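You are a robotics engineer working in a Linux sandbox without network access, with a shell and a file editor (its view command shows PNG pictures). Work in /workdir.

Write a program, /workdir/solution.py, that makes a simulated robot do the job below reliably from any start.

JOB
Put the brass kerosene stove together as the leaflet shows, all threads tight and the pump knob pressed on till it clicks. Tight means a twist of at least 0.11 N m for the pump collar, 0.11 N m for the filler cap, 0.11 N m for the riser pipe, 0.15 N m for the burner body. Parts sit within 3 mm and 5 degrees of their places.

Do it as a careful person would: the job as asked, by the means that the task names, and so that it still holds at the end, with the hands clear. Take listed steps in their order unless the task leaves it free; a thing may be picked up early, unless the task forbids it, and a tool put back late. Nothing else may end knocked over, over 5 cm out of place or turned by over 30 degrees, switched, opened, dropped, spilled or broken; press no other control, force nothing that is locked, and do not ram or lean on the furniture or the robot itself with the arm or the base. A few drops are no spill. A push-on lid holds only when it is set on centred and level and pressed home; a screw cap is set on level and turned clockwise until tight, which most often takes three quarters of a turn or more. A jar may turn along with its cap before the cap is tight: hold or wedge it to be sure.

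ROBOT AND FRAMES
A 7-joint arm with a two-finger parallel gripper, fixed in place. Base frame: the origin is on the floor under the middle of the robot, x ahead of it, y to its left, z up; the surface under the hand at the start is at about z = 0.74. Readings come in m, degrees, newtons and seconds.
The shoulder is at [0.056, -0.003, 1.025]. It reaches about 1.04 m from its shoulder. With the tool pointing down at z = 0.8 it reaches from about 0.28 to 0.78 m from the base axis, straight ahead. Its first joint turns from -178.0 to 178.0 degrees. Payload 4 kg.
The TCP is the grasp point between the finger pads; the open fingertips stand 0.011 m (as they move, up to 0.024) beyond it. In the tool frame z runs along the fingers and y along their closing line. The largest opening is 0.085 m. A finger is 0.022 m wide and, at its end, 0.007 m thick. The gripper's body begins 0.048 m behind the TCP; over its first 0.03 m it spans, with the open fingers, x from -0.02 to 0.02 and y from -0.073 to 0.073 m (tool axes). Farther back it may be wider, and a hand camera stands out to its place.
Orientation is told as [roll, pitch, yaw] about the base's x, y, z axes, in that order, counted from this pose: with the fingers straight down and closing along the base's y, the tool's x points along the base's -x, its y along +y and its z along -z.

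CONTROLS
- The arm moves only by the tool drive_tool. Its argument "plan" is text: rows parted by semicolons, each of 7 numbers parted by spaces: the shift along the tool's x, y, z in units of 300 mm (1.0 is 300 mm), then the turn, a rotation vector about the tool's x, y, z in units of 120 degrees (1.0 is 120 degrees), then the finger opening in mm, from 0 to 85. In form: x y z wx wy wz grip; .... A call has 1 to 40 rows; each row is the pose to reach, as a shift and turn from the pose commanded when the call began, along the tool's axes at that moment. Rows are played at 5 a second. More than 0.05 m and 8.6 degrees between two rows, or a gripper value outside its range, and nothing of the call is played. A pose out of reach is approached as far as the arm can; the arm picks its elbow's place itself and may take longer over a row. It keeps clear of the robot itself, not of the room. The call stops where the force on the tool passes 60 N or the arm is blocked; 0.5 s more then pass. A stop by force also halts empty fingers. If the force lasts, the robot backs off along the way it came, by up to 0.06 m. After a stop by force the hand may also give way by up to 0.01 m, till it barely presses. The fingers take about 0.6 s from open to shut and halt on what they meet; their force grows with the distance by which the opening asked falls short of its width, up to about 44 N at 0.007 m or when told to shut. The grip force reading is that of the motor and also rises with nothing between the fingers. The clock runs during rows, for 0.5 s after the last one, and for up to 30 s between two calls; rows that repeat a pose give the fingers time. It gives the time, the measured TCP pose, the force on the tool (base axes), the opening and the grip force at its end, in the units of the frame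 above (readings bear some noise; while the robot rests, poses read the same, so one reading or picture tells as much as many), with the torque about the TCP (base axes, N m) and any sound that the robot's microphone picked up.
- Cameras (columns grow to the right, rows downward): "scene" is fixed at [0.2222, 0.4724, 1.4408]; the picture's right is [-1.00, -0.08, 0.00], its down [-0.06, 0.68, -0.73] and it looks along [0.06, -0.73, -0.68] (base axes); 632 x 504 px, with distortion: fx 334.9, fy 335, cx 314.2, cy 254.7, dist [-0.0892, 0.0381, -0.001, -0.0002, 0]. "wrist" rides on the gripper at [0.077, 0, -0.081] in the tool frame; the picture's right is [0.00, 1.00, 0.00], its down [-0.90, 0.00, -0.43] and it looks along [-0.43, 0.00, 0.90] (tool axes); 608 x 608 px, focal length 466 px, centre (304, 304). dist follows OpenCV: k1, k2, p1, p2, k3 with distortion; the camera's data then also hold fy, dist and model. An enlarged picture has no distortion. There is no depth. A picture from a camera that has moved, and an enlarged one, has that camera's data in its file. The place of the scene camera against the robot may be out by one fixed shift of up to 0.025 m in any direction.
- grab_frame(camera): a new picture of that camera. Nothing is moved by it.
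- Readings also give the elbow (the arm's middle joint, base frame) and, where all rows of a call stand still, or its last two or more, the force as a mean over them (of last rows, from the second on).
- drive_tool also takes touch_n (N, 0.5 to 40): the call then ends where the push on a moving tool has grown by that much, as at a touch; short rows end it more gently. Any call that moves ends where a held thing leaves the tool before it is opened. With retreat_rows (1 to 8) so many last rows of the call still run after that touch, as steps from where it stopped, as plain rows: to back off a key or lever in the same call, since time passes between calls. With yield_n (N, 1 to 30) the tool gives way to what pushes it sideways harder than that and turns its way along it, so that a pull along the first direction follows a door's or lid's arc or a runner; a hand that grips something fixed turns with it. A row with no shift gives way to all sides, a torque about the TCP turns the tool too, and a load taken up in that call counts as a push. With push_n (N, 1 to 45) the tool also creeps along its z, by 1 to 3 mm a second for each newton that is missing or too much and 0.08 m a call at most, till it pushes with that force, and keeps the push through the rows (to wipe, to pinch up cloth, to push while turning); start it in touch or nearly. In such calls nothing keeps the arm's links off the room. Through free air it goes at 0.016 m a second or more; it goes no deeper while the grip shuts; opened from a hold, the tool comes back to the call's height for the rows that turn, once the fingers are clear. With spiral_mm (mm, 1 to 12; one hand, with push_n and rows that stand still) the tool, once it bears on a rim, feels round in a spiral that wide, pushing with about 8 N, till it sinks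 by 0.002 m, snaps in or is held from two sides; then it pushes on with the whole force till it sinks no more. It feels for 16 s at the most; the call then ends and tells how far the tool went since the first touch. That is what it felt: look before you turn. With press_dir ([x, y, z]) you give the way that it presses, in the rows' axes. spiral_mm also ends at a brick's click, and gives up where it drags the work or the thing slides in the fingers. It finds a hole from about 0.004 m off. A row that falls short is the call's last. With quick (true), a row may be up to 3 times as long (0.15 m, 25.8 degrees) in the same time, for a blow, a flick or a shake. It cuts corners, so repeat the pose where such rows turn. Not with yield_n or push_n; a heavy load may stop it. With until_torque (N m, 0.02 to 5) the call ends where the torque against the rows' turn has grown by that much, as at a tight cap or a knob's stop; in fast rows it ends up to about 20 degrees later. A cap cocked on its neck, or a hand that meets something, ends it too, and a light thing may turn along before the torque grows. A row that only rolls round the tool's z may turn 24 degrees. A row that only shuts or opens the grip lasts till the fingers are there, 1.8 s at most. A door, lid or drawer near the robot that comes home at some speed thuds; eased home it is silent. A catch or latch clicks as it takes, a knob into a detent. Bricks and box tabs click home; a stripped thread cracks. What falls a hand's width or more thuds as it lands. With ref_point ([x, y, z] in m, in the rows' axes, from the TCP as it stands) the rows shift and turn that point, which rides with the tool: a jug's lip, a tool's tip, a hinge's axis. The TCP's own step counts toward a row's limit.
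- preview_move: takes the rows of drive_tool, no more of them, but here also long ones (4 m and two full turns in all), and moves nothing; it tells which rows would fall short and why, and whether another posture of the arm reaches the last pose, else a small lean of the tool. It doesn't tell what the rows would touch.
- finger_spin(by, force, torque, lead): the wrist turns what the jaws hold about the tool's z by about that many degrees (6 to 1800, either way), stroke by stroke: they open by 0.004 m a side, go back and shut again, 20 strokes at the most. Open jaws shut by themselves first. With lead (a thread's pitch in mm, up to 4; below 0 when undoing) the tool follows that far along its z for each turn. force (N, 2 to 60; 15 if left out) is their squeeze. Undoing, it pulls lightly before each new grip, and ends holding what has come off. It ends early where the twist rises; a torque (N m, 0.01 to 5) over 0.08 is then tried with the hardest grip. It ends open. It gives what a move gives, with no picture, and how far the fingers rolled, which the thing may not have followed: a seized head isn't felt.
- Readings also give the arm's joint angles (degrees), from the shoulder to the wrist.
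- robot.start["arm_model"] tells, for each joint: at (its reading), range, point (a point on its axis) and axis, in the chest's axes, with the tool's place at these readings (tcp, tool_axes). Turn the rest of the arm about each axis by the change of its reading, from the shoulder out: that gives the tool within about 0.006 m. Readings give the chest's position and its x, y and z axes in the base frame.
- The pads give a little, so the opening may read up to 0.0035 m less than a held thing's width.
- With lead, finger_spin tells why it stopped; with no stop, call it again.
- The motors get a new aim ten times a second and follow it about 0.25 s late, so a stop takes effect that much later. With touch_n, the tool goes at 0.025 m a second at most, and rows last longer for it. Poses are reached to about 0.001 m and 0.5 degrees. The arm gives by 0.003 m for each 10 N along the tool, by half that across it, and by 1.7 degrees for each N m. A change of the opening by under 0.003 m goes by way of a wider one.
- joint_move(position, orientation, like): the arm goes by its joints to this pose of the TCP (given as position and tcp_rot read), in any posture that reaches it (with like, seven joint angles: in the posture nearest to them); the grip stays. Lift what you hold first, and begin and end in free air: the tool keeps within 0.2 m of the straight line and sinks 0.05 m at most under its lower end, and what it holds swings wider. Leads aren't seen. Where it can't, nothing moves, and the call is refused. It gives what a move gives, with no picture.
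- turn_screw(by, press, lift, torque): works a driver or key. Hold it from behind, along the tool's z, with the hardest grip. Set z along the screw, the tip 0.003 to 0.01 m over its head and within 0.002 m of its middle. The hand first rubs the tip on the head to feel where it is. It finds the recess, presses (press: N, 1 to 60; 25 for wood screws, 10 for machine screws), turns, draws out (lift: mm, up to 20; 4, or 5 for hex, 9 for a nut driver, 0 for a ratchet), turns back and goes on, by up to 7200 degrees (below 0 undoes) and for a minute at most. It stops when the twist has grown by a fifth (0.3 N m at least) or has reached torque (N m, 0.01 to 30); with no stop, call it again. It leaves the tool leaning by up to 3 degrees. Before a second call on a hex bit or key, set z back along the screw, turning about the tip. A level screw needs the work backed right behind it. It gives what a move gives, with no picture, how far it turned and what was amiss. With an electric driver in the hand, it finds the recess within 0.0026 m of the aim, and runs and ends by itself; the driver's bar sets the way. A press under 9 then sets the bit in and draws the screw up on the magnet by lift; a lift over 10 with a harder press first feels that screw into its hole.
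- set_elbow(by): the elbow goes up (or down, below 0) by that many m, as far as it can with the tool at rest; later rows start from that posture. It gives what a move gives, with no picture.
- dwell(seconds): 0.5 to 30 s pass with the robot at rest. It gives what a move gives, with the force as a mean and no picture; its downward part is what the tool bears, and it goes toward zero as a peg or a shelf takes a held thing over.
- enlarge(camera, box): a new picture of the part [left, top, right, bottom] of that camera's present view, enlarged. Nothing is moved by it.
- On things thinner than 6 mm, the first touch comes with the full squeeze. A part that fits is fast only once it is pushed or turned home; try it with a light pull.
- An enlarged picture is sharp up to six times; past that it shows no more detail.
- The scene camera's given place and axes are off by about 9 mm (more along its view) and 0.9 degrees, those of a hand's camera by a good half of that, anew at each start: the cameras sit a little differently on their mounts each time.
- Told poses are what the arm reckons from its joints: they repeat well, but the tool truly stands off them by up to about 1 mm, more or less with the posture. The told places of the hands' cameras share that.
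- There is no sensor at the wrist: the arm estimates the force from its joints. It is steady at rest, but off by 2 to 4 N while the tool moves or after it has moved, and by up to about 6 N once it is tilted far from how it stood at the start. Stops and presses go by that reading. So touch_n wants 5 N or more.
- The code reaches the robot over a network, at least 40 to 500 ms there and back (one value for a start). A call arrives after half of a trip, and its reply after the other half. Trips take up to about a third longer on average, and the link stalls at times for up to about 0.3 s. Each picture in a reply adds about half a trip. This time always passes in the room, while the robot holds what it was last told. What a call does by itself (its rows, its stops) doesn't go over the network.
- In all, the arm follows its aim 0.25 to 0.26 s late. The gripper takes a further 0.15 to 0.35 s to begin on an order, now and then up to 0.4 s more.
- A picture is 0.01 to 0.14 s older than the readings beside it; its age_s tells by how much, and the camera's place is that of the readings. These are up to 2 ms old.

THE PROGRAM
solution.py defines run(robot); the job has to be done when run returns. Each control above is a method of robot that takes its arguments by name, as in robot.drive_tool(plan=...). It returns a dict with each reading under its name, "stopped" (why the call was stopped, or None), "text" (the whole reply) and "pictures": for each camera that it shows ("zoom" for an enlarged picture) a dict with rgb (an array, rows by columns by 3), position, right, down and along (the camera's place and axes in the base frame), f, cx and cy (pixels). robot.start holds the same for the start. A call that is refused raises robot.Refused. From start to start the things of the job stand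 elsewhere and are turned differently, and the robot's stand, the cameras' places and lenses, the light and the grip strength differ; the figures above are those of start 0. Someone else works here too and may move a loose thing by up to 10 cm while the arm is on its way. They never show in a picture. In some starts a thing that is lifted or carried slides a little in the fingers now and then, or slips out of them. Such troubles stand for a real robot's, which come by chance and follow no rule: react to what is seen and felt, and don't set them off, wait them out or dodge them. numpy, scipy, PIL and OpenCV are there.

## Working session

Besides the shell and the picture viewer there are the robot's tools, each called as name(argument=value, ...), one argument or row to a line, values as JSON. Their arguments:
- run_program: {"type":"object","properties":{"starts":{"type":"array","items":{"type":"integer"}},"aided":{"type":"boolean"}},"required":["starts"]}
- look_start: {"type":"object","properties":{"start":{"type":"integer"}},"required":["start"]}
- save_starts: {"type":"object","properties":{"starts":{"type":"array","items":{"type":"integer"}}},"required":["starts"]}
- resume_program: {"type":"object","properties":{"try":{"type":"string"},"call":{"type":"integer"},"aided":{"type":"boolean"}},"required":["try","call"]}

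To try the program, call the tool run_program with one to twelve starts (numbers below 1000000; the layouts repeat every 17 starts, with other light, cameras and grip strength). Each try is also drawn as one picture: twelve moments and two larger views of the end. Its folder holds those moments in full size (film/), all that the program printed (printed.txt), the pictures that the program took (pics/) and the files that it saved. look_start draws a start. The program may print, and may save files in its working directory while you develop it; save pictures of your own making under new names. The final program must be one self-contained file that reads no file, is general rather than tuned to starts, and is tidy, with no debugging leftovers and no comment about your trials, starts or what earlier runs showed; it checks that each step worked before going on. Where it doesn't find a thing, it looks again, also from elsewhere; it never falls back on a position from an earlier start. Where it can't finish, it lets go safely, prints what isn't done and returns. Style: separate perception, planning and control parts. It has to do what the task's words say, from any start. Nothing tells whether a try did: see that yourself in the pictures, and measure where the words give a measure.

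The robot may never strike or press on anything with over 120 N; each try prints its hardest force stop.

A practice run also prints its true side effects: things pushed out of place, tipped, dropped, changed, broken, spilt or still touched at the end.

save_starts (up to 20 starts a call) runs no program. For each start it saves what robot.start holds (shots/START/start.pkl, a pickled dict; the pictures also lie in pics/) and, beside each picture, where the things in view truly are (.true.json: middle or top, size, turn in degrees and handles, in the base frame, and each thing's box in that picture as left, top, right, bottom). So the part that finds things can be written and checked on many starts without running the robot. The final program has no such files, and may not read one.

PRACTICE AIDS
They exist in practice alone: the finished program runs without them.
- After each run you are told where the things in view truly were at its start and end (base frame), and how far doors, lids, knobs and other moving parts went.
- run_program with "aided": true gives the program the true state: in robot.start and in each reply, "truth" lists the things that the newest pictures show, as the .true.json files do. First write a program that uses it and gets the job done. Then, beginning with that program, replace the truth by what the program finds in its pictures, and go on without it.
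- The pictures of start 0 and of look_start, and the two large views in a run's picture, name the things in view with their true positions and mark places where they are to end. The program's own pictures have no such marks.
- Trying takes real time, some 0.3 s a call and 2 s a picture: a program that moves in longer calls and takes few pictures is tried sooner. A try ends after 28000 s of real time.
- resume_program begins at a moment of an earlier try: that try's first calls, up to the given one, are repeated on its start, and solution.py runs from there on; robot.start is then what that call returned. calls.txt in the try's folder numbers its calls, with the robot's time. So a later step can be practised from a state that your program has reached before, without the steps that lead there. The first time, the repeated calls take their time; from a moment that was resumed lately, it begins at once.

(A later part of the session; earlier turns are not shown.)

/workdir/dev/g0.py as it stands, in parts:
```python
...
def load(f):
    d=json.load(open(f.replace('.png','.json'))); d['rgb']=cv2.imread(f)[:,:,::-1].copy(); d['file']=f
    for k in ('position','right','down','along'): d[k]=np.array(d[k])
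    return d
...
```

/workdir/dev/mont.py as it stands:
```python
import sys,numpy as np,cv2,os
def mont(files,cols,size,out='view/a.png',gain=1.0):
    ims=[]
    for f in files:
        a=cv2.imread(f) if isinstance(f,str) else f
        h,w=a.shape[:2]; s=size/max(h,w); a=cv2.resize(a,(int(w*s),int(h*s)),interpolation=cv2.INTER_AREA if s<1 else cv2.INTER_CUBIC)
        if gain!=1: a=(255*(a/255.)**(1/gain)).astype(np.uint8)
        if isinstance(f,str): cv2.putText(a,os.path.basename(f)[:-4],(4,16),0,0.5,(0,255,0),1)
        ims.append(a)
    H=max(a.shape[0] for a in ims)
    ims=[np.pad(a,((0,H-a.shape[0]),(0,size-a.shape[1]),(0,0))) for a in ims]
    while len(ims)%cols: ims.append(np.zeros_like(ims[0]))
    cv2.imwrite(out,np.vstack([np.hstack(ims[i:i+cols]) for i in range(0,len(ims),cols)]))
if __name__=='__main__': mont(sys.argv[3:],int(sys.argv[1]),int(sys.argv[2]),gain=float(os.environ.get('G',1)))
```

```bash
cd /workdir; grep -v "shot\|stove tank\|joint_move\|fine\|^\[" runs/013*/printed.txt | sed -n '/== burner/,$p' | sed 's/the force on the tool changed.*//' | cut -c1-330 | head -48;  python3 dev/mont.py 8 245 $(ls runs/013_start9/pics/*{zoom,wrist}.png | tail -24)
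```

```text
== burner body
66 drive_tool 1.2s 104.0 [0.2266, -0.4115, 0.7825] [0.1, -0.1, 111.9] [-2.6, -0.1, -0.8] [0.2, -0.31, 0.07] 0.0372 25.5 2 ['mean force: [-2.64, -0.22, -1.13]']
   T burner body [0.32, -0.192, 0.904] -154.0 0 [0.882, 0.926] {}
75 drive_tool 1.2s 116.5 [0.3194, -0.1922, 0.921] [-0.2, 0.0, 150.0] [-3.6, -0.9, -0.7] [0.19, -0.45, 0.04] 0.0372 25.9 3 ["stopped in row 5: 
   T burner body [0.32, -0.192, 0.9] -154.0 0 [0.879, 0.922] {}
77 drive_tool 2.6s 119.7 [0.3178, -0.1915, 0.9147] [-0.1, 0.2, 150.1] [-3.4, -0.8, 0.1] [0.32, -0.49, 0.14] 0.0372 25.3 2 ['mean force: [-4.44, -0.21, 5.25]', 'the tool went since the first touch: [-0.0016, 0.0008, -0.0065]', 'stopped in row 3: it sank and bears again, or is held from two sides; the commanded pose is now the mea
   T burner body [0.318, -0.192, 0.894] -154.0 0 [0.872, 0.915] {}
   T burner body [0.318, -0.192, 0.894] -154.0 0 [0.872, 0.915] {}
83 drive_tool 0.8s 128.5 [0.2557, 0.0787, 0.8461] [-0.1, -10.2, -160.1] [-1.7, -1.5, -1.3] [0.29, -0.24, 0.09] 0.0804 0.0 -8 []
87 drive_tool 1.0s 134.6 [0.2567, 0.0795, 0.7871] [-0.1, -9.7, -160.1] [-0.9, -3.3, -1.8] [0.52, -0.03, 0.06] 0.0604 25.6 -13 ['mean force: [-1.42, -2.86, -1.28]']
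88 drive_tool 1.8s 136.9 [0.2567, 0.0795, 1.0872] [0.1, -10.1, -160.0] [-1.3, -1.4, -2.2] [0.17, -0.16, 0.03] 0.0604 25.4 1 []
89 drive_tool 1.8s 139.7 [0.3206, -0.1905, 1.0714] [0.2, -10.2, 150.1] [-3.0, -2.2, -3.4] [0.38, -0.4, 0.06] 0.0604 26.2 8 []
90 drive_tool 1.2s 141.6 [0.3204, -0.1914, 0.9914] [-0.3, -9.9, 150.1] [-1.5, -1.0, -1.1] [0.16, -0.15, 0.01] 0.0604 25.5 10 []
   T wind shield [0.317, -0.191, 0.95] 115.0 0 [0.925, 0.975] {}
95 drive_tool 5.1s 152.8 [0.3191, -0.1919, 0.9022] [0.3, -9.9, 149.7] [-2.1, -0.6, -2.6] [0.14, -0.21, 0.01] 0.0604 25.5 11 []
   T wind shield [0.317, -0.191, 0.88] 115.0 0 [0.855, 0.905] {}
   T wind shield [0.317, -0.19, 0.835] 118.0 0 [0.81, 0.86] {}
== pump knob
105 drive_tool 0.7s 167.3 [0.355, -0.5024, 0.7762] [0.1, -0.1, 120.0] [-1.0, -1.2, -1.1] [0.21, -0.15, 0.06] 0.0256 25.7 9 ['mean force: [-1.93, -0.78, -0.97]']
   T pump knob [0.345, -0.141, 0.915] -105.0 0 [0.901, 0.929] {}
114 drive_tool 1.6s 181.6 [0.3445, -0.1403, 0.9362] [0.3, 0.1, -117.0] [-3.3, -1.0, -0.8] [0.22, -0.39, 0.0] 0.0256 25.7 87 ["stopped in row 5: 
   T pump knob [0.344, -0.141, 0.915] -106.0 7 [0.9, 0.931] {}
116 drive_tool 1.2s 183.2 [0.3435, -0.14, 0.9361] [0.0, 0.0, -117.0] [-2.5, -2.3, 2.7] [0.45, -0.33, 0.1] 0.0256 25.8 87 ['mean force: [-2.41, -2.38, 2.99]']
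   T pump knob [0.343, -0.14, 0.915] -105.0 7 [0.899, 0.931] {}
117 drive_tool 1.3s 184.7 [0.3435, -0.1404, 0.936] [0.1, 0.0, -117.0] [-2.7, -2.0, 6.8] [0.42, -0.38, 0.06] 0.0256 25.7 87 ['mean force: [-2.6, -2.09, 6.59]']
   T pump knob [0.344, -0.141, 0.915] -106.0 7 [0.899, 0.93] {}
118 drive_tool 1.2s 186.2 [0.3443, -0.1403, 0.9357] [0.1, -0.1, -117.0] [-2.4, -2.1, 11.5] [0.36, -0.08, 0.06] 0.0256 25.5 86 ['mean force: [-2.37, -2.05, 11.35]']
   T pump knob [0.344, -0.141, 0.915] -106.0 8 [0.899, 0.93] {}
119 drive_tool 1.3s 187.6 [0.3445, -0.1407, 0.9357] [0.2, 0.0, -117.0] [-2.8, -0.7, 16.8] [0.23, -0.11, 0.09] 0.0256 25.1 87 ['mean force: [-2.59, -0.87, 16.61]']
   T pump knob [0.344, -0.141, 0.915] -106.0 8 [0.899, 0.93] {}
120 drive_tool 1.3s 189.1 [0.3452, -0.1406, 0.9346] [0.3, 0.0, -117.0] [-2.5, -0.4, 19.7] [0.2, -0.15, 0.07] 0.0256 25.3 87 ['mean force: [-2.67, -0.26, 19.85]']
   T pump knob [0.345, -0.141, 0.915] -106.0 8 [0.899, 0.93] {}
121 drive_tool 1.3s 190.5 [0.3455, -0.1402, 0.9331] [0.4, 0.0, -117.0] [-2.1, 0.1, 19.2] [0.16, -0.11, 0.09] 0.0252 25.8 86 ['mean force: [-2.07, 0.04, 19.89]']
   T pump knob [0.345, -0.141, 0.915] -105.0 9 [0.899, 0.931] {}
122 drive_tool 1.3s 192.0 [0.3456, -0.1408, 0.9311] [0.5, 0.0, -117.0] [-1.9, 0.1, 19.3] [0.21, -0.15, 0.06] 0.0252 25.3 86 ['mean force: [-2.02, 0.08, 19.33]']
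   T pump knob [0.346, -0.141, 0.915] -105.0 9 [0.899, 0.931] {}
123 drive_tool 1.6s 193.4 [0.3458, -0.1407, 0.9293] [0.5, 0.1, -117.0] [-4.7, 0.0, 20.1] [0.26, -0.53, 0.15] 0.0252 25.7 86 ['mean force: [-4.33, -0.13, 20.13]']
   T pump knob [0.346, -0.141, 0.915] -105.0 9 [0.899, 0.931] {}
   T pump knob [0.381, -0.06, 0.753] 5.0 180 [0.74, 0.767] {}
== stove leg
133 drive_tool 0.7s 207.8 [0.3971, 0.0705, 0.9157] [-0.2, -0.3, -117.0] [-2.1, -1.1, -3.2] [0.18, -0.36, 0.11] 0.01 26.0 44 ['mean force: [-2.37, -1.21, -2.63]']
   T stove leg [0.411, -0.187, 0.892] -148.0 0 [0.803, 0.981] {}
   T stove leg [0.395, 0.115, 0.835] -88.0 0 [0.746, 0.924] {}
   T stove leg [0.393, 0.16, 0.835] -88.0 0 [0.746, 0.924] {}
141 drive_tool 3.6s 223.5 [0.4121, -0.187, 0.9317] [-0.1, 0.0, -176.9] [-1.9, -3.4, -1.4] [0.57, -0.23, 0.17] 0.01 25.6 33 ["stopped in row 27: 
   T stove leg [0.412, -0.187, 0.851] -148.0 0 [0.762, 0.94] {}
   T stove leg [0.395, 0.115, 0.835] -88.0 0 [0.746, 0.924] {}
   T stove leg [0.393, 0.16, 0.835] -88.0 0 [0.746, 0.924] {}
```

View /workdir/view/a.png

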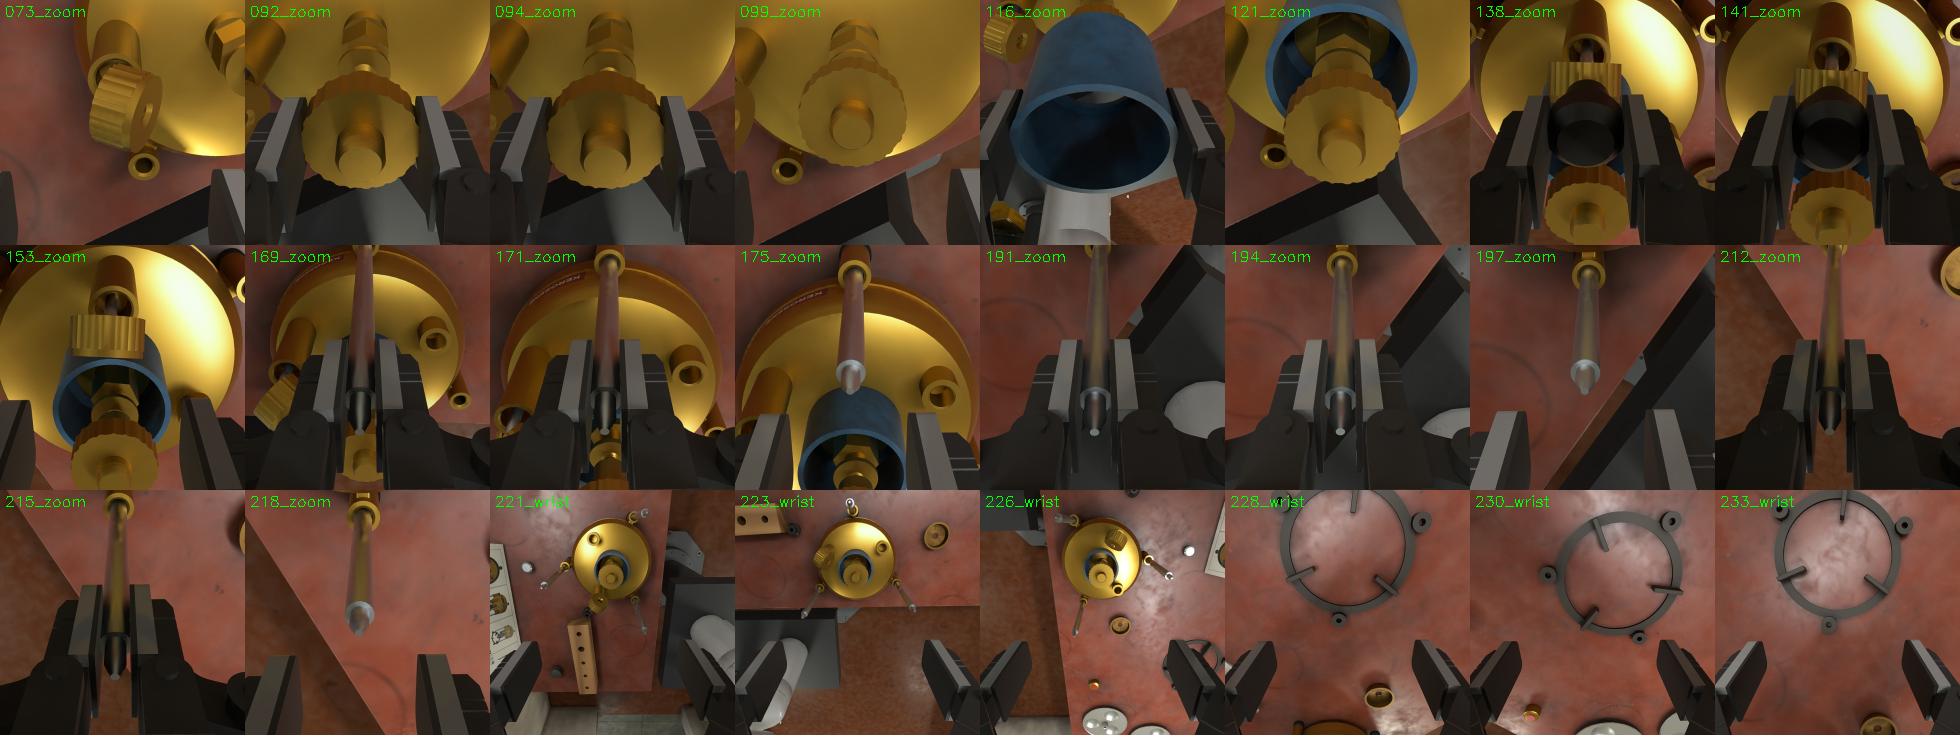

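```bash
cd /workdir && ls -la . dev runs && cat dev/lib0.py && cat dev/e3lib.py && cat dev/e6.py
```

```text
.:
total 44
drwxr-xr-x  8 agent agent 4096 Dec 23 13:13 .
drwxr-xr-x 22 root  root  4096 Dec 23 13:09 ..
drwxr-xr-x  2 agent agent 4096 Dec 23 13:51 dev
drwxr-xr-x  2 agent agent 4096 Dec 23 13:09 pics
drwxr-xr-x 14 agent agent 4096 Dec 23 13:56 runs
drwxr-xr-x 19 agent agent 4096 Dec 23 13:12 shots
-rw-r--r--  1 agent agent 8833 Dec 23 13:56 solution.py
drwxr-xr-x  3 agent agent 4096 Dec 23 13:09 start0
drwxr-xr-x  2 agent agent 4096 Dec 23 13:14 view

dev:
total 72
drwxr-xr-x 2 agent agent 4096 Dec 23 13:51 .
drwxr-xr-x 8 agent agent 4096 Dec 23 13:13 ..
-rw-r--r-- 1 agent agent  184 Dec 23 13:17 cal9.npy
-rw-r--r-- 1 agent agent 1215 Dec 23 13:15 e1.py
-rw-r--r-- 1 agent agent 2454 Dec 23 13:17 e2.py
-rw-r--r-- 1 agent agent  680 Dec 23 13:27 e3.py
-rw-r--r-- 1 agent agent 2171 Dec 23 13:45 e3lib.py
-rw-r--r-- 1 agent agent  667 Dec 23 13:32 e4.py
-rw-r--r-- 1 agent agent 1767 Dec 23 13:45 e5.py
-rw-r--r-- 1 agent agent 2471 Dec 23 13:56 e6.py
-rw-r--r-- 1 agent agent 1755 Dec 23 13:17 g0.py
-rw-r--r-- 1 agent agent 2091 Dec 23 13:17 g1.py
-rw-r--r-- 1 agent agent  867 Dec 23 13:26 g2.py
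-rw-r--r-- 1 agent agent 1004 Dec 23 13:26 g3.py
-rw-r--r-- 1 agent agent 4191 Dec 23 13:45 lib0.py
-rw-r--r-- 1 agent agent  857 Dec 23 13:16 mont.py
-rw-r--r-- 1 agent agent 1133 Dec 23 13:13 overview.py

runs:
total 56
drwxr-xr-x 14 agent agent 4096 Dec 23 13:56 .
drwxr-xr-x  8 agent agent 4096 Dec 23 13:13 ..
drwxr-xr-x  3 agent agent 4096 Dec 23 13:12 002_start1
drwxr-xr-x  4 agent agent 4096 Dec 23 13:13 003_start9
drwxr-xr-x  4 agent agent 4096 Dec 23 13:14 004_start9
drwxr-xr-x  4 agent agent 4096 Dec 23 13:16 005_start9
drwxr-xr-x  4 agent agent 4096 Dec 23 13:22 006_start9
drwxr-xr-x  4 agent agent 4096 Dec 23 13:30 007_start9
drwxr-xr-x  3 agent agent 4096 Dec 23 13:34 008_start9
drwxr-xr-x  4 agent agent 4096 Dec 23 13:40 009_start9
drwxr-xr-x  4 agent agent 4096 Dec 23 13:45 010_start9
drwxr-xr-x  4 agent agent 4096 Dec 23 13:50 011_start9
drwxr-xr-x  4 agent agent 4096 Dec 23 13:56 012_start9
drwxr-xr-x  4 agent agent 4096 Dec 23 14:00 013_start9
import numpy as np, math, pickle, time, os
from scipy.spatial.transform import Rotation as Rot
R0=np.diag([-1.,1.,-1.])
def rot(yaw,tilt=0.0,roll=0.0):
    return Rot.from_euler('xyz',[roll,tilt,yaw],degrees=True).as_matrix()@R0
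def rpy(R): return Rot.from_matrix(R@R0.T).as_euler('xyz',degrees=True)
class Arm:
    def __init__(s,robot):
        s.robot=robot; s.r=robot.start; s.grip=85; s.n=0; s.lax=False; s.shots=[]; s.truth=robot.start.get('truth')
        if s.r.get('gripper_force',0)>8: s.grip=0
        elif 'grip_width' in s.r: s.grip=min(85,s.r['grip_width']*1000)
    def call(s,name,quiet=False,**k):
        t=time.time()
        r=getattr(s.robot,name)(**k); s.n+=1
        if 'position' in r: s.r=r
        if r.get('truth'): s.truth=r['truth']
        if not quiet or r['stopped'] or 'out of reach' in r['text']:
            ex=[l for l in r['text'].split('\n') if l.split(':')[0] not in ('time','position','tcp_rot','ft_force','ft_torque','grip_width','gripper_force','joint angles','elbow','chest position','chest axes',"joints allow a turn about the tool's z of")]
            if 'out of reach' in r['text'] and not s.lax: raise SystemExit(r['text'])
            print(s.n,name,f"{time.time()-t:.1f}s",*[r.get(x) for x in ('time','position','tcp_rot','ft_force','ft_torque','grip_width','gripper_force')],round(r.get('joint angles',[0])[-1]),ex)
        return r
    @property
    def p(s): return np.array(s.r['position'])
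    @property
    def R(s): return Rot.from_euler('xyz',s.r['tcp_rot'],degrees=True).as_matrix()@R0
    def move(s,p=None,R=None,grip=None,step=0.04,ang=8.0,hold=0,quiet=False,**k):
        if grip is not None: s.grip=grip
        if R is not None and p is not None and R[2,2]<-0.7 and s.R[2,2]<-0.7:
            az=lambda p: math.degrees(math.atan2(p[1],p[0]-0.06))
            b=az(s.p)+s.r['joint angles'][6]; y0=b+(rpy(s.R)[2]-b)%360; y1=az(p)+(rpy(R)[2]-az(p))%360
            if abs(y1-y0)>170: s.move((s.p+p)/2,rot((y0+y1)/2),quiet=True)
        d=np.zeros(3) if p is None else s.R.T@(np.array(p)-s.p)
        w=np.zeros(3) if R is None else np.degrees(Rot.from_matrix(s.R.T@R).as_rotvec())
        return s.rel(d,w,step,ang,hold,quiet,**k)
    def rel(s,d,w=(0,0,0),step=0.04,ang=8.0,hold=0,quiet=False,**k):
        d=np.array(d,float);w=np.array(w,float)
        n=max(1,math.ceil(max(np.linalg.norm(d)/step,np.linalg.norm(w)/ang)-1e-9)); n=min(n,40-hold)
        fr=[(i+1)/n for i in range(n)]+[1]*hold
        plan=';'.join(' '.join(f'{v:.6f}' for v in [*(d*f/0.3),*(w*f/120),s.grip]) for f in fr)
        return s.call('drive_tool',quiet=quiet,plan=plan,**k)
    def jm(s,p,R,like=None):
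        if like is None:
            az=math.degrees(math.atan2(p[1],p[0]-0.06)); y=rpy(R)[2]
            like=[az,25,0,90,0,70,(y-az)%360-180]
        return s.call('joint_move',position=[float(v) for v in p],orientation=[float(v) for v in rpy(R)],like=[float(v) for v in like])
    def cam(s):
        R=s.R; a=math.atan2(0.4314,0.9022)
        return s.p+R@[0.0779,0,-0.0818], R@np.array([[0,1,0],[-math.cos(a),0,-math.sin(a)],[-math.sin(a),0,math.cos(a)]]).T
    def shot(s,tag,at=None,size=None,camera='wrist'):
        if at is None:
            r=s.call('grab_frame',quiet=True,camera=camera); pic=r['pictures'][camera]
        else:
            if camera=='wrist':
                c,A=s.cam(); q=A.T@(np.array(at)-c); u=304+465.8*q[:2]/q[2]; h=max(51,465.8*size/2/q[2]); W=H=608
            else:
                P=s.scene; A=np.array([P['right'],P['down'],P['along']]).T; q=A.T@(np.array(at)-P['position']); u=np.array([P['cx'],P['cy']])+P['f']*q[:2]/q[2]; h=max(42,P['f']*size/2/q[2]);W,H=632,504
            h=min(h,H/2);u=np.clip(u,h,[W-h,H-h])
            r=s.call('enlarge',quiet=True,camera=camera,box=[int(u[0]-h),int(u[1]-h),int(u[0]+h),int(u[1]+h)]); pic=r['pictures']['zoom']
        print(s.n,'shot',tag)
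        s.shots.append(dict(tag=tag,n=s.n,pic={k:v for k,v in pic.items() if k!='rgb'},p=s.p,R=s.R,q=s.r['joint angles'],w=s.r['grip_width'],truth=r.get('truth')))
        pickle.dump(s.shots,open('shots.pkl','wb'))
        return pic
    def thing(s,name,i=0):
        return [t for t in s.truth if t['name']==name][i]
TC=np.array([0.3176,-0.1922]); TA=3.19
def site(r,a): return TC+r*np.array([math.cos(math.radians(TA+a)),math.sin(math.radians(TA+a))])
POS={'pump rod':(0.399,0.025),'spirit cup':(0.364,-0.363),'burner thimble':(0.511,-0.177),'flame cap':(0.488,0.134),'wind shield':(0.255,0.079),'filler cap':(0.289,-0.572),'riser pipe':(0.4,-0.02),'pump collar':(0.291,-0.379),'burner body':(0.226,-0.412),'pump knob':(0.355,-0.502)}
def tr(a,*names):
    for t in a.truth:
        if t['name'] in names: print('   T',t['name'],t['centre'],t['yaw'],t['tilt'],t['foot_top_z'],{k:v for k,v in t.items() if k not in('name','centre','yaw','tilt','foot_top_z','size','box')})
def fine(a,p,R):
    for i in range(3):
        a.move(p,R,step=0.01,hold=1,quiet=True)
        if np.linalg.norm(a.p-p)<0.0003: break
    print('   fine',i,np.round((a.p-p)*1000,1),a.r['tcp_rot'])
def pick(a,n,z,w,yaw=None,c=None,hi=1.05):
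    c=POS[n] if c is None else c
    if yaw is None: yaw=math.degrees(math.atan2(c[1],c[0]-0.06))+180
    print('==',n)
    a.jm([*c,hi],rot(yaw)); print(a.r['joint angles']); a.grip=w
    a.move([*c,z+0.03],rot(yaw),hold=1,quiet=True)
    fine(a,[*c,z],rot(yaw))
    a.move(grip=0)
    a.move([*c,z+0.06],rot(yaw),step=0.015,quiet=True)
    a.move([*c,hi],rot(yaw),quiet=True)
def put(a,n,c,z,yaw=150,depth=0.02,hi=1.05):
    a.move([*c,hi],rot(yaw),quiet=True)
    a.move([*c,z+0.02],rot(yaw),hold=1,quiet=True)
    fine(a,[*c,z+0.003],rot(yaw)); tr(a,n)
    a.shot(n+' pre',a.p+a.R[:,2]*0.03,0.09)
    a.rel([0,0,depth+0.003],step=0.0015,touch_n=7); tr(a,n)
    a.shot(n+' set',a.p+a.R[:,2]*0.03,0.09)
def leave(a,n,w,hi=1.05):
    a.move(grip=w,quiet=True); p=a.p
    a.move(p+[0,0,0.06],step=0.02,quiet=True)
    a.shot(n+' done',p+a.R[:,2]*0.02,0.09); tr(a,n,'stove tank')
    a.move([*p[:2],hi],quiet=True)

def screw(a,n,w,tq,y0=240,stroke=180):
    for i in range(9):
        r=a.rel([0,0,0.0015*stroke/360],[0,0,stroke],ang=15,until_torque=tq); tr(a,n)
        if r['stopped']: break
        a.move(grip=w,quiet=True); p=a.p
        a.move(p,rot(y0-90),ang=8,quiet=True); fine(a,[*site(0,0),p[2]],rot(y0)); a.move(grip=0,quiet=True)
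    print(a.r['joint angles'])
def show(a,n,off,sz):
    S=a.scene; a.lax=True
    d=S['along']*np.cos(.3)-S['down']*np.sin(.3); dn=np.cross(d,S['right']); q=S['position']+0.27*d
    a.shot(n+' hand',a.p+a.R[:,2]*min(off,0.03),0.1)
    for ang in (0,-40):
        zt=dn
        if ang: zt=S['right']*np.cos(np.radians(ang))+d*np.sin(np.radians(ang))
        yt=np.cross(zt,d); yt/=np.linalg.norm(yt); R=Rot.from_matrix(np.array([np.cross(yt,zt),yt,zt]).T).as_matrix()
        if not ang: a.move([0.35,-0.3,1.15],rot(160),quiet=True)
        a.move(q-R[:,2]*off,R,quiet=True)
        a.shot(n+str(ang),a.p+a.R[:,2]*off,sz,'scene')
    a.move([0.35,-0.3,1.15],rot(160),quiet=True)
    a.lax=False

def run(robot):
    a=Arm(robot); a.scene=pickle.load(open('/workdir/shots/9/start.pkl','rb'))['pictures']['scene']
    n='riser pipe'
    pick(a,n,0.82,45,yaw=183); put(a,n,site(0,0),0.822+0.042); leave(a,n,45)
    n='pump rod'
    pick(a,n,0.837,25,yaw=243); put(a,n,site(.058,60),0.865+0.091,depth=0.06); leave(a,n,25)
    n='pump collar'
    pick(a,n,0.767,50); put(a,n,site(.058,60),0.90+0.027,depth=0.05); leave(a,n,50)
    n='burner body'
    pick(a,n,0.783,55); put(a,n,site(0,0)+[0.002,0],0.8795+0.043,depth=0.03)
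    a.rel([0,0,0],hold=2,push_n=10,spiral_mm=3); tr(a,n,'stove tank'); leave(a,n,50)
    n='wind shield'; R=rot(200,-10); c=np.array([0.255,0.079,0.775]); off=-R[:,2]*0.012
    a.jm(c+[0,0,0.27],R)
    a.move(c+off+[0,0,0.06],R,grip=80); fine(a,c+off,R); a.move(grip=0); a.move(c+off+[0,0,0.3],R)
    R=rot(150,-10); c=np.array([*site(0,0),0.925+0.035])
    a.move(c+off+[0,0,0.1],R); a.move(c+off+[0,0,0.02],R); fine(a,c+off,R); tr(a,n); a.shot(n,c,0.1)
    a.move(a.p-[0,0,0.07],step=0.002,touch_n=7); tr(a,n); leave(a,n,75)
    n='pump knob'
    pick(a,n,0.776,45); put(a,n,site(.058,60),0.897+0.036,yaw=243,depth=0.03)
    for i in range(8):
        r=a.rel([0,0,0.002],step=0.001,hold=2); tr(a,n)
        if 'click' in r['text']: print(r.keys()); break
    leave(a,n,40)
    for k,c in enumerate([(0.397,0.07),(0.395,0.115),(0.393,0.16)]):
        n='stove leg'
        pick(a,n,0.915,30,yaw=243,c=c,hi=1.13); put(a,n,site(.094,120*k),0.8+0.169,yaw=[183,123,243][k],depth=0.065,hi=1.13); leave(a,n,30,hi=1.1)
    for yaw in (90,180,270):
        a.move([*site(0,0),1.1],rot(yaw),grip=85); a.shot('legs')
    c=np.array([0.575,-0.493,0.75])
    for yaw,t in ((135,0),(225,0),(135,20)):
        R=rot(yaw,t); a.jm(c+[-0.02,0.02,0]-R[:,2]*0.16,R); a.shot('ring'); tr(a,'pan ring')
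```

```bash
cd /workdir && cat dev/g0.py dev/g1.py dev/mont.py dev/overview.py
```

```text
import numpy as np, json, cv2, glob, pickle
from scipy.spatial.transform import Rotation as Rot
from scipy.optimize import least_squares
from scipy import ndimage as ndi
def load(f):
    d=json.load(open(f.replace('.png','.json'))); d['rgb']=cv2.imread(f)[:,:,::-1].copy(); d['file']=f
    for k in ('position','right','down','along'): d[k]=np.array(d[k])
    return d
def pose(P,cal):
    A=Rot.from_matrix(np.array([P['right'],P['down'],P['along']]).T).as_matrix()
    return P['position']+A@cal[:3], A@Rot.from_rotvec(cal[3:6]).as_matrix()
def proj(P,cal,X):
    c,A=pose(P,cal); q=(X-c)@A
    return q[...,:2]/q[...,2:]*P['f']*(1+(cal[6] if len(cal)>6 else 0))+[P['cx']-.5,P['cy']-.5]
def back(P,cal,u,z):
    c,A=pose(P,cal); u=np.array(u,float); d=np.concatenate([(u-[P['cx']-.5,P['cy']-.5])/P['f'],np.ones(u.shape[:-1]+(1,))],-1)@A.T
    return c+d*((z-c[2])/d[...,2:])
def circ(c,r,n=48,a0=0):
    a=np.arange(n)*2*np.pi/n+a0
    return np.array(c)+r*np.stack([np.cos(a),np.sin(a),0*a],1), np.stack([-np.sin(a),np.cos(a),0*a],1)
def edges(P,u,n,rng):
    if 'fl' not in P: P['fl']=cv2.GaussianBlur(np.log(P['rgb'].astype(np.float32)+12),(0,0),0.8)
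    s=np.arange(-rng-1,rng+1.01,0.5)
    pts=(u[:,None]+n[:,None]*s[None,:,None]).astype(np.float32)
    v=cv2.remap(P['fl'],pts[...,0],pts[...,1],cv2.INTER_CUBIC,borderMode=cv2.BORDER_REPLICATE)
    g=np.linalg.norm(v[:,2:]-v[:,:-2],axis=2); s=s[1:-1]
    pk=(g[:,1:-1]>g[:,:-2])&(g[:,1:-1]>=g[:,2:])
    sc=np.where(pk,np.sqrt(g[:,1:-1])*np.exp(-(s[1:-1]/rng)**2),0); k=sc.argmax(1)+1; i=np.arange(len(u))
    a,b,c=g[i,k-1],g[i,k],g[i,k+1]
    off=s[k]+0.25*(a-c)/np.minimum(a-2*b+c,-1e-9)
    ok=(sc.max(1)>0)&(b>0.04)&(u.min(1)>4)&(u.max(1)<603)
    return u+n*np.clip(off,-rng,rng)[:,None],ok
from g0 import *
D='runs/005_start9/pics/'
obs={'003':[(226,217),(343,128),(308,199),(239,88),(422,185),(260,288)],
'005':[(187,292),(368,150),(314,252),(210,89),(479,230),(247,365)],
'008':[(261,139),(377,296),(279,248),(430,138),(294,375),(119,160)],
'018':[(327,365),(210,170),(319,223),(186,297),(307,16),(458,283)],
'026':[(280,354),(256,187),(321,244),(161,221),(426,81),(388,284)]}
Ps={k:load(D+k+'_wrist.png') for k in obs}
X0=back(Ps['005'],np.zeros(6),obs['005'],0.82)
def res(x): return np.concatenate([(proj(Ps[k],x[:6],x[6:].reshape(6,3))-obs[k]).ravel() for k in obs])
s=least_squares(res,np.r_[np.zeros(6),X0.ravel()]); print(s.x[:6],np.abs(s.fun).max())
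X=s.x[6:].reshape(6,3); print(X); d=X-X[2]; print(np.hypot(d[:,0],d[:,1]),np.degrees(np.arctan2(d[:,1],d[:,0])))
# edge refinement
Ps=[load(f) for f in sorted(glob.glob(D+'0[012]?_wrist.png'))[1:]]+[load(D+'027_zoom.png')]
x=np.r_[s.x[:6],0,X.ravel(),X[2,:2],0.795, .011,.011,.012,.009,.009,.009,.074, .008,.006,.006,.0055,.0055,.0055]
def model(x):
    C=x[7:28].reshape(7,3); r=x[28:]
    L=[circ(C[i],r[i],120 if i==6 else 40) for i in range(7)]
    return np.vstack([l[0] for l in L]),np.vstack([l[1] for l in L])
x=x[:35]
for rng in (4,3,2,2,1.5,1.5):
    O=[]
    for P in Ps:
        M,T=model(x); u=proj(P,x[:7],M); t=proj(P,x[:7],M+T*1e-4)-u; t/=np.linalg.norm(t,axis=1)[:,None]; n=t[:,::-1]*[1,-1]
        e,ok=edges(P,u,n,rng); O.append((e,n,ok))
    def res(x):
        M,_=model(x); return np.concatenate([(((proj(P,x[:7],M)-e)*n).sum(1))[ok] for P,(e,n,ok) in zip(Ps,O)])
    s=least_squares(res,x,loss='cauchy',f_scale=0.5,x_scale=1e-3); x=s.x; print(np.median(np.abs(s.fun)),len(s.fun))
np.set_printoptions(precision=5,suppress=True)
print(x[:7]); X=x[7:28].reshape(7,3); print(X,x[28:]); d=X-X[2]; print(np.hypot(d[:,0],d[:,1]),np.degrees(np.arctan2(d[:,1],d[:,0])))
M,_=model(x)
for P,(e,n,ok) in zip(Ps,O):
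    s=least_squares(lambda d:(((proj(P,x[:7],M+d*1e-3)-e)*n).sum(1))[ok],np.zeros(3),loss='cauchy',f_scale=0.3); print(P['file'][-14:],s.x,np.median(np.abs(s.fun)))
np.save('dev/cal9.npy',x[:7])
import sys,numpy as np,cv2,os
def mont(files,cols,size,out='view/a.png',gain=1.0):
    ims=[]
    for f in files:
        a=cv2.imread(f) if isinstance(f,str) else f
        h,w=a.shape[:2]; s=size/max(h,w); a=cv2.resize(a,(int(w*s),int(h*s)),interpolation=cv2.INTER_AREA if s<1 else cv2.INTER_CUBIC)
        if gain!=1: a=(255*(a/255.)**(1/gain)).astype(np.uint8)
        if isinstance(f,str): cv2.putText(a,os.path.basename(f)[:-4],(4,16),0,0.5,(0,255,0),1)
        ims.append(a)
    H=max(a.shape[0] for a in ims)
    ims=[np.pad(a,((0,H-a.shape[0]),(0,size-a.shape[1]),(0,0))) for a in ims]
    while len(ims)%cols: ims.append(np.zeros_like(ims[0]))
    cv2.imwrite(out,np.vstack([np.hstack(ims[i:i+cols]) for i in range(0,len(ims),cols)]))
if __name__=='__main__': mont(sys.argv[3:],int(sys.argv[1]),int(sys.argv[2]),gain=float(os.environ.get('G',1)))
import pickle,json,numpy as np,cv2
from PIL import Image
ims=[];ws=[]
for s in range(17):
    d=pickle.load(open(f'shots/{s}/start.pkl','rb'))
    a=d['pictures']['scene']['rgb'].copy(); cv2.putText(a,str(s),(10,40),0,1.3,(0,255,0),3)
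    ims.append(cv2.resize(a,(632,504)))
    b=d['pictures']['wrist']['rgb'].copy(); cv2.putText(b,str(s),(10,40),0,1.3,(0,255,0),3); ws.append(cv2.resize(b,(500,500)))
    print(s,d['position'],d['tcp_rot'],d['joint angles'],d['pictures']['scene']['position'],d['pictures']['scene']['rgb'].shape,d['pictures']['scene']['f'],d['pictures']['wrist']['f'],d['pictures']['wrist']['rgb'].shape,d['chest position'])
    t=json.load(open(f'shots/{s}/pics/000_scene.true.json'))
    print('    ',' | '.join(f"{x['name']} {x['centre'][0]:.2f},{x['centre'][1]:.2f} y{x['yaw']:.0f}" for x in t['things']))
ims.append(np.zeros_like(ims[0]));ws.append(np.zeros_like(ws[0]))
for k in range(2):
    Image.fromarray(np.vstack([np.hstack(ims[9*k+3*r:9*k+3*r+3]) for r in range(3)])).save(f'view/sc{k}.png')
    Image.fromarray(np.vstack([np.hstack(ws[9*k+3*r:9*k+3*r+3]) for r in range(3)])).save(f'view/wr{k}.png')
```

```bash
cd /workdir && ls view runs/013_start9 runs/013_start9/pics runs/005_start9/pics | grep -v json | tr '\n' ' '; cat shots/9/pics/000_scene.true.json | head -c 3000; python3 - <<'E'
import pickle
d=pickle.load(open('shots/9/start.pkl','rb'))
print(d.keys()); print(d['arm_model']); print(d['text'])
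E
```

```text
runs/005_start9/pics: 000_scene.png 000_wrist.png 003_wrist.png 005_wrist.png 008_wrist.png 010_wrist.png 013_wrist.png 015_wrist.png 018_wrist.png 020_wrist.png 023_wrist.png 026_wrist.png 027_zoom.png 032_zoom.png 037_zoom.png 042_zoom.png 046_zoom.png 051_zoom.png 057_zoom.png 062_zoom.png 067_zoom.png 072_zoom.png 077_zoom.png 082_zoom.png 086_zoom.png  runs/013_start9: calls.txt film film.png pics printed.txt shots.pkl solution.py  runs/013_start9/pics: 000_scene.png 000_wrist.png 018_zoom.png 020_zoom.png 024_zoom.png 042_zoom.png 045_zoom.png 048_zoom.png 067_zoom.png 069_zoom.png 073_zoom.png 092_zoom.png 094_zoom.png 099_zoom.png 116_zoom.png 121_zoom.png 138_zoom.png 141_zoom.png 153_zoom.png 169_zoom.png 171_zoom.png 175_zoom.png 191_zoom.png 194_zoom.png 197_zoom.png 212_zoom.png 215_zoom.png 218_zoom.png 221_wrist.png 223_wrist.png 226_wrist.png 228_wrist.png 230_wrist.png 233_wrist.png  view: a.png sc0.png sc1.png wr0.png wr1.png {"time_s": 0.0, "things": [{"name": "stove tank", "centre": [0.33, -0.191, 0.803], "size": [0.185, 0.187, 0.125], "yaw": 93.0, "tilt": 0, "foot_top_z": [0.74, 0.865], "box": [191, 274, 286, 374]}, {"name": "pump rod", "centre": [0.399, 0.025, 0.79], "size": [0.016, 0.016, 0.088], "yaw": -87.0, "tilt": 0, "foot_top_z": [0.746, 0.834], "box": [188, 250, 198, 267]}, {"name": "spirit cup", "centre": [0.364, -0.363, 0.747], "size": [0.054, 0.054, 0.015], "yaw": 2.0, "tilt": 0, "foot_top_z": [0.74, 0.755], "box": [317, 336, 344, 362]}, {"name": "burner thimble", "centre": [0.511, -0.177, 0.748], "size": [0.024, 0.024, 0.016], "yaw": 44.0, "tilt": 0, "foot_top_z": [0.74, 0.756], "box": [284, 270, 293, 280]}, {"name": "flame cap", "centre": [0.488, 0.134, 0.752], "size": [0.034, 0.034, 0.024], "yaw": -135.0, "tilt": 0, "foot_top_z":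 [0.74, 0.763], "box": [186, 238, 200, 250]}, {"name": "wind shield", "centre": [0.255, 0.079, 0.765], "size": [0.061, 0.061, 0.05], "yaw": 165.0, "tilt": 0, "foot_top_z": [0.74, 0.79], "box": [116, 285, 153, 320]}, {"name": "stove leg", "centre": [0.397, 0.07, 0.835], "size": [0.01, 0.01, 0.178], "yaw": -87.0, "tilt": 0, "foot_top_z": [0.746, 0.924], "box": [163, 214, 183, 261]}, {"name": "stove leg", "centre": [0.395, 0.115, 0.835], "size": [0.01, 0.01, 0.178], "yaw": -87.0, "tilt": 0, "foot_top_z": [0.746, 0.924], "box": [149, 210, 171, 256]}, {"name": "stove leg", "centre": [0.393, 0.16, 0.835], "size": [0.01, 0.01, 0.178], "yaw": -87.0, "tilt": 0, "foot_top_z": [0.746, 0.924], "box": [136, 205, 159, 251]}, {"name": "pan ring", "centre": [0.575, -0.493, 0.75], "size": [0.185, 0.19, 0.02], "yaw": -143.0, "tilt": 0, "foot_top_z": [0.74, 0.76], "box": [378, 270, 463, 334]}, {"name": "filler cap", "centre": [0.289, -0.572, 0.75], "size": [0.031, 0.03, 0.02], "yaw": -106.0, "tilt": 0, "foot_top_z": [0.74, 0.759], "box": [415, 424, 437, 448]}, {"name": "riser pipe", "centre": [0.4, -0.02, 0.809], "size": [0.026, 0.024, 0.063], "yaw": -87.0, "tilt": 0, "foot_top_z": [0.778, 0.841], "box": [200, 252, 213, 273]}, {"name": "pump collar", "centre": [0.291, -0.379, 0.748], "size": [0.031, 0.03, 0.016], "yaw": 13.0, "tilt": 0, "foot_top_z": [0.74, 0.756], "box": [313, 374, 330, 394]}, {"name": "burner body", "centre": [0.226, -0.412, 0.761], "size": [0.038, 0.038, 0.043], "yaw": 167.0, "tilt": 0, "foot_top_z": [0.74, 0.783], "box": [310, 409, 333, 435]}, {"name": "pump knob", "centre": [0.355, -0.502, 0.753], "size": [0.026, 0.026, 0.027], "yaw": 132.0, "tilt": 0, "foot_top_z": [0.74, 0.767], "box": [390, 372, 405, 390]}, {"name": "leaflet", "centre": [0.668, -0.024, 0.873], "size":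 [0.42, 0.193, 0.265], "yaw": -94.0, "tilt": 0, "foot_top_z": [0.74, 1.005], "box": [202, 128, 347, 271]}]}dict_keys(['stopped', 'text', 'time', 'position', 'tcp_rot', 'ft_force', 'ft_torque', 'grip_width', 'gripper_force', 'joint angles', 'elbow', 'chest position', 'chest axes', 'pictures', 'arm_model'])
{'at': [126.93, -40.21, 79.83, 83.23, 40.52, 101.67, 139.64], 'range': [[-175.0, 175.0], [-126.0, 126.0], [-175.0, 175.0], [2.0, 145.0], [-175.0, 175.0], [-117.0, 117.0], [-175.0, 175.0]], 'point': [[0.06, 0.0, -0.1284], [0.0643, 0.0032, 0.0], [0.151, -0.1015, 0.1607], [0.2288, -0.2069, 0.3254], [0.3807, -0.0717, 0.3718], [0.4596, -0.0045, 0.3933], [0.4597, -0.0044, 0.2258]], 'axis': [[0.0, 0.0, 1.0], [-0.7994, -0.6009, 0.0], [-0.3879, 0.5161, -0.7637], [-0.5928, 0.4947, 0.6355], [-0.7465, -0.6336, -0.2032], [-0.6469, 0.7626, -0.0009], [-0.0013, 0.0001, 1.0]], 'slides': [False, False, False, False, False, False, False], 'tcp': [0.4599, -0.0044, 0.0838], 'tool_axes': [[-1.0, 0.0009, -0.0013], [0.0009, 1.0, -0.0001], [0.0013, -0.0001, -1.0]]}
time: 0.0
position: [0.4598, -0.0044, 1.1088]
tcp_rot: [0.0, -0.1, -0.1]
ft_force: [0.0, 0.0, 0.0]
ft_torque: [0.0, 0.0, 0.0]
grip_width: 0.0852
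gripper_force: 0.0
joint angles: [126.9, -40.2, 79.8, 83.2, 40.5, 101.7, 139.6]
elbow: [0.2289, -0.2071, 1.3499]
chest position: [0.0001, 0.0001, 1.025]
chest axes: [[1.0, 0.0, 0.0], [0.0, 1.0, 0.0], [0.0, 0.0, 1.0]]
```

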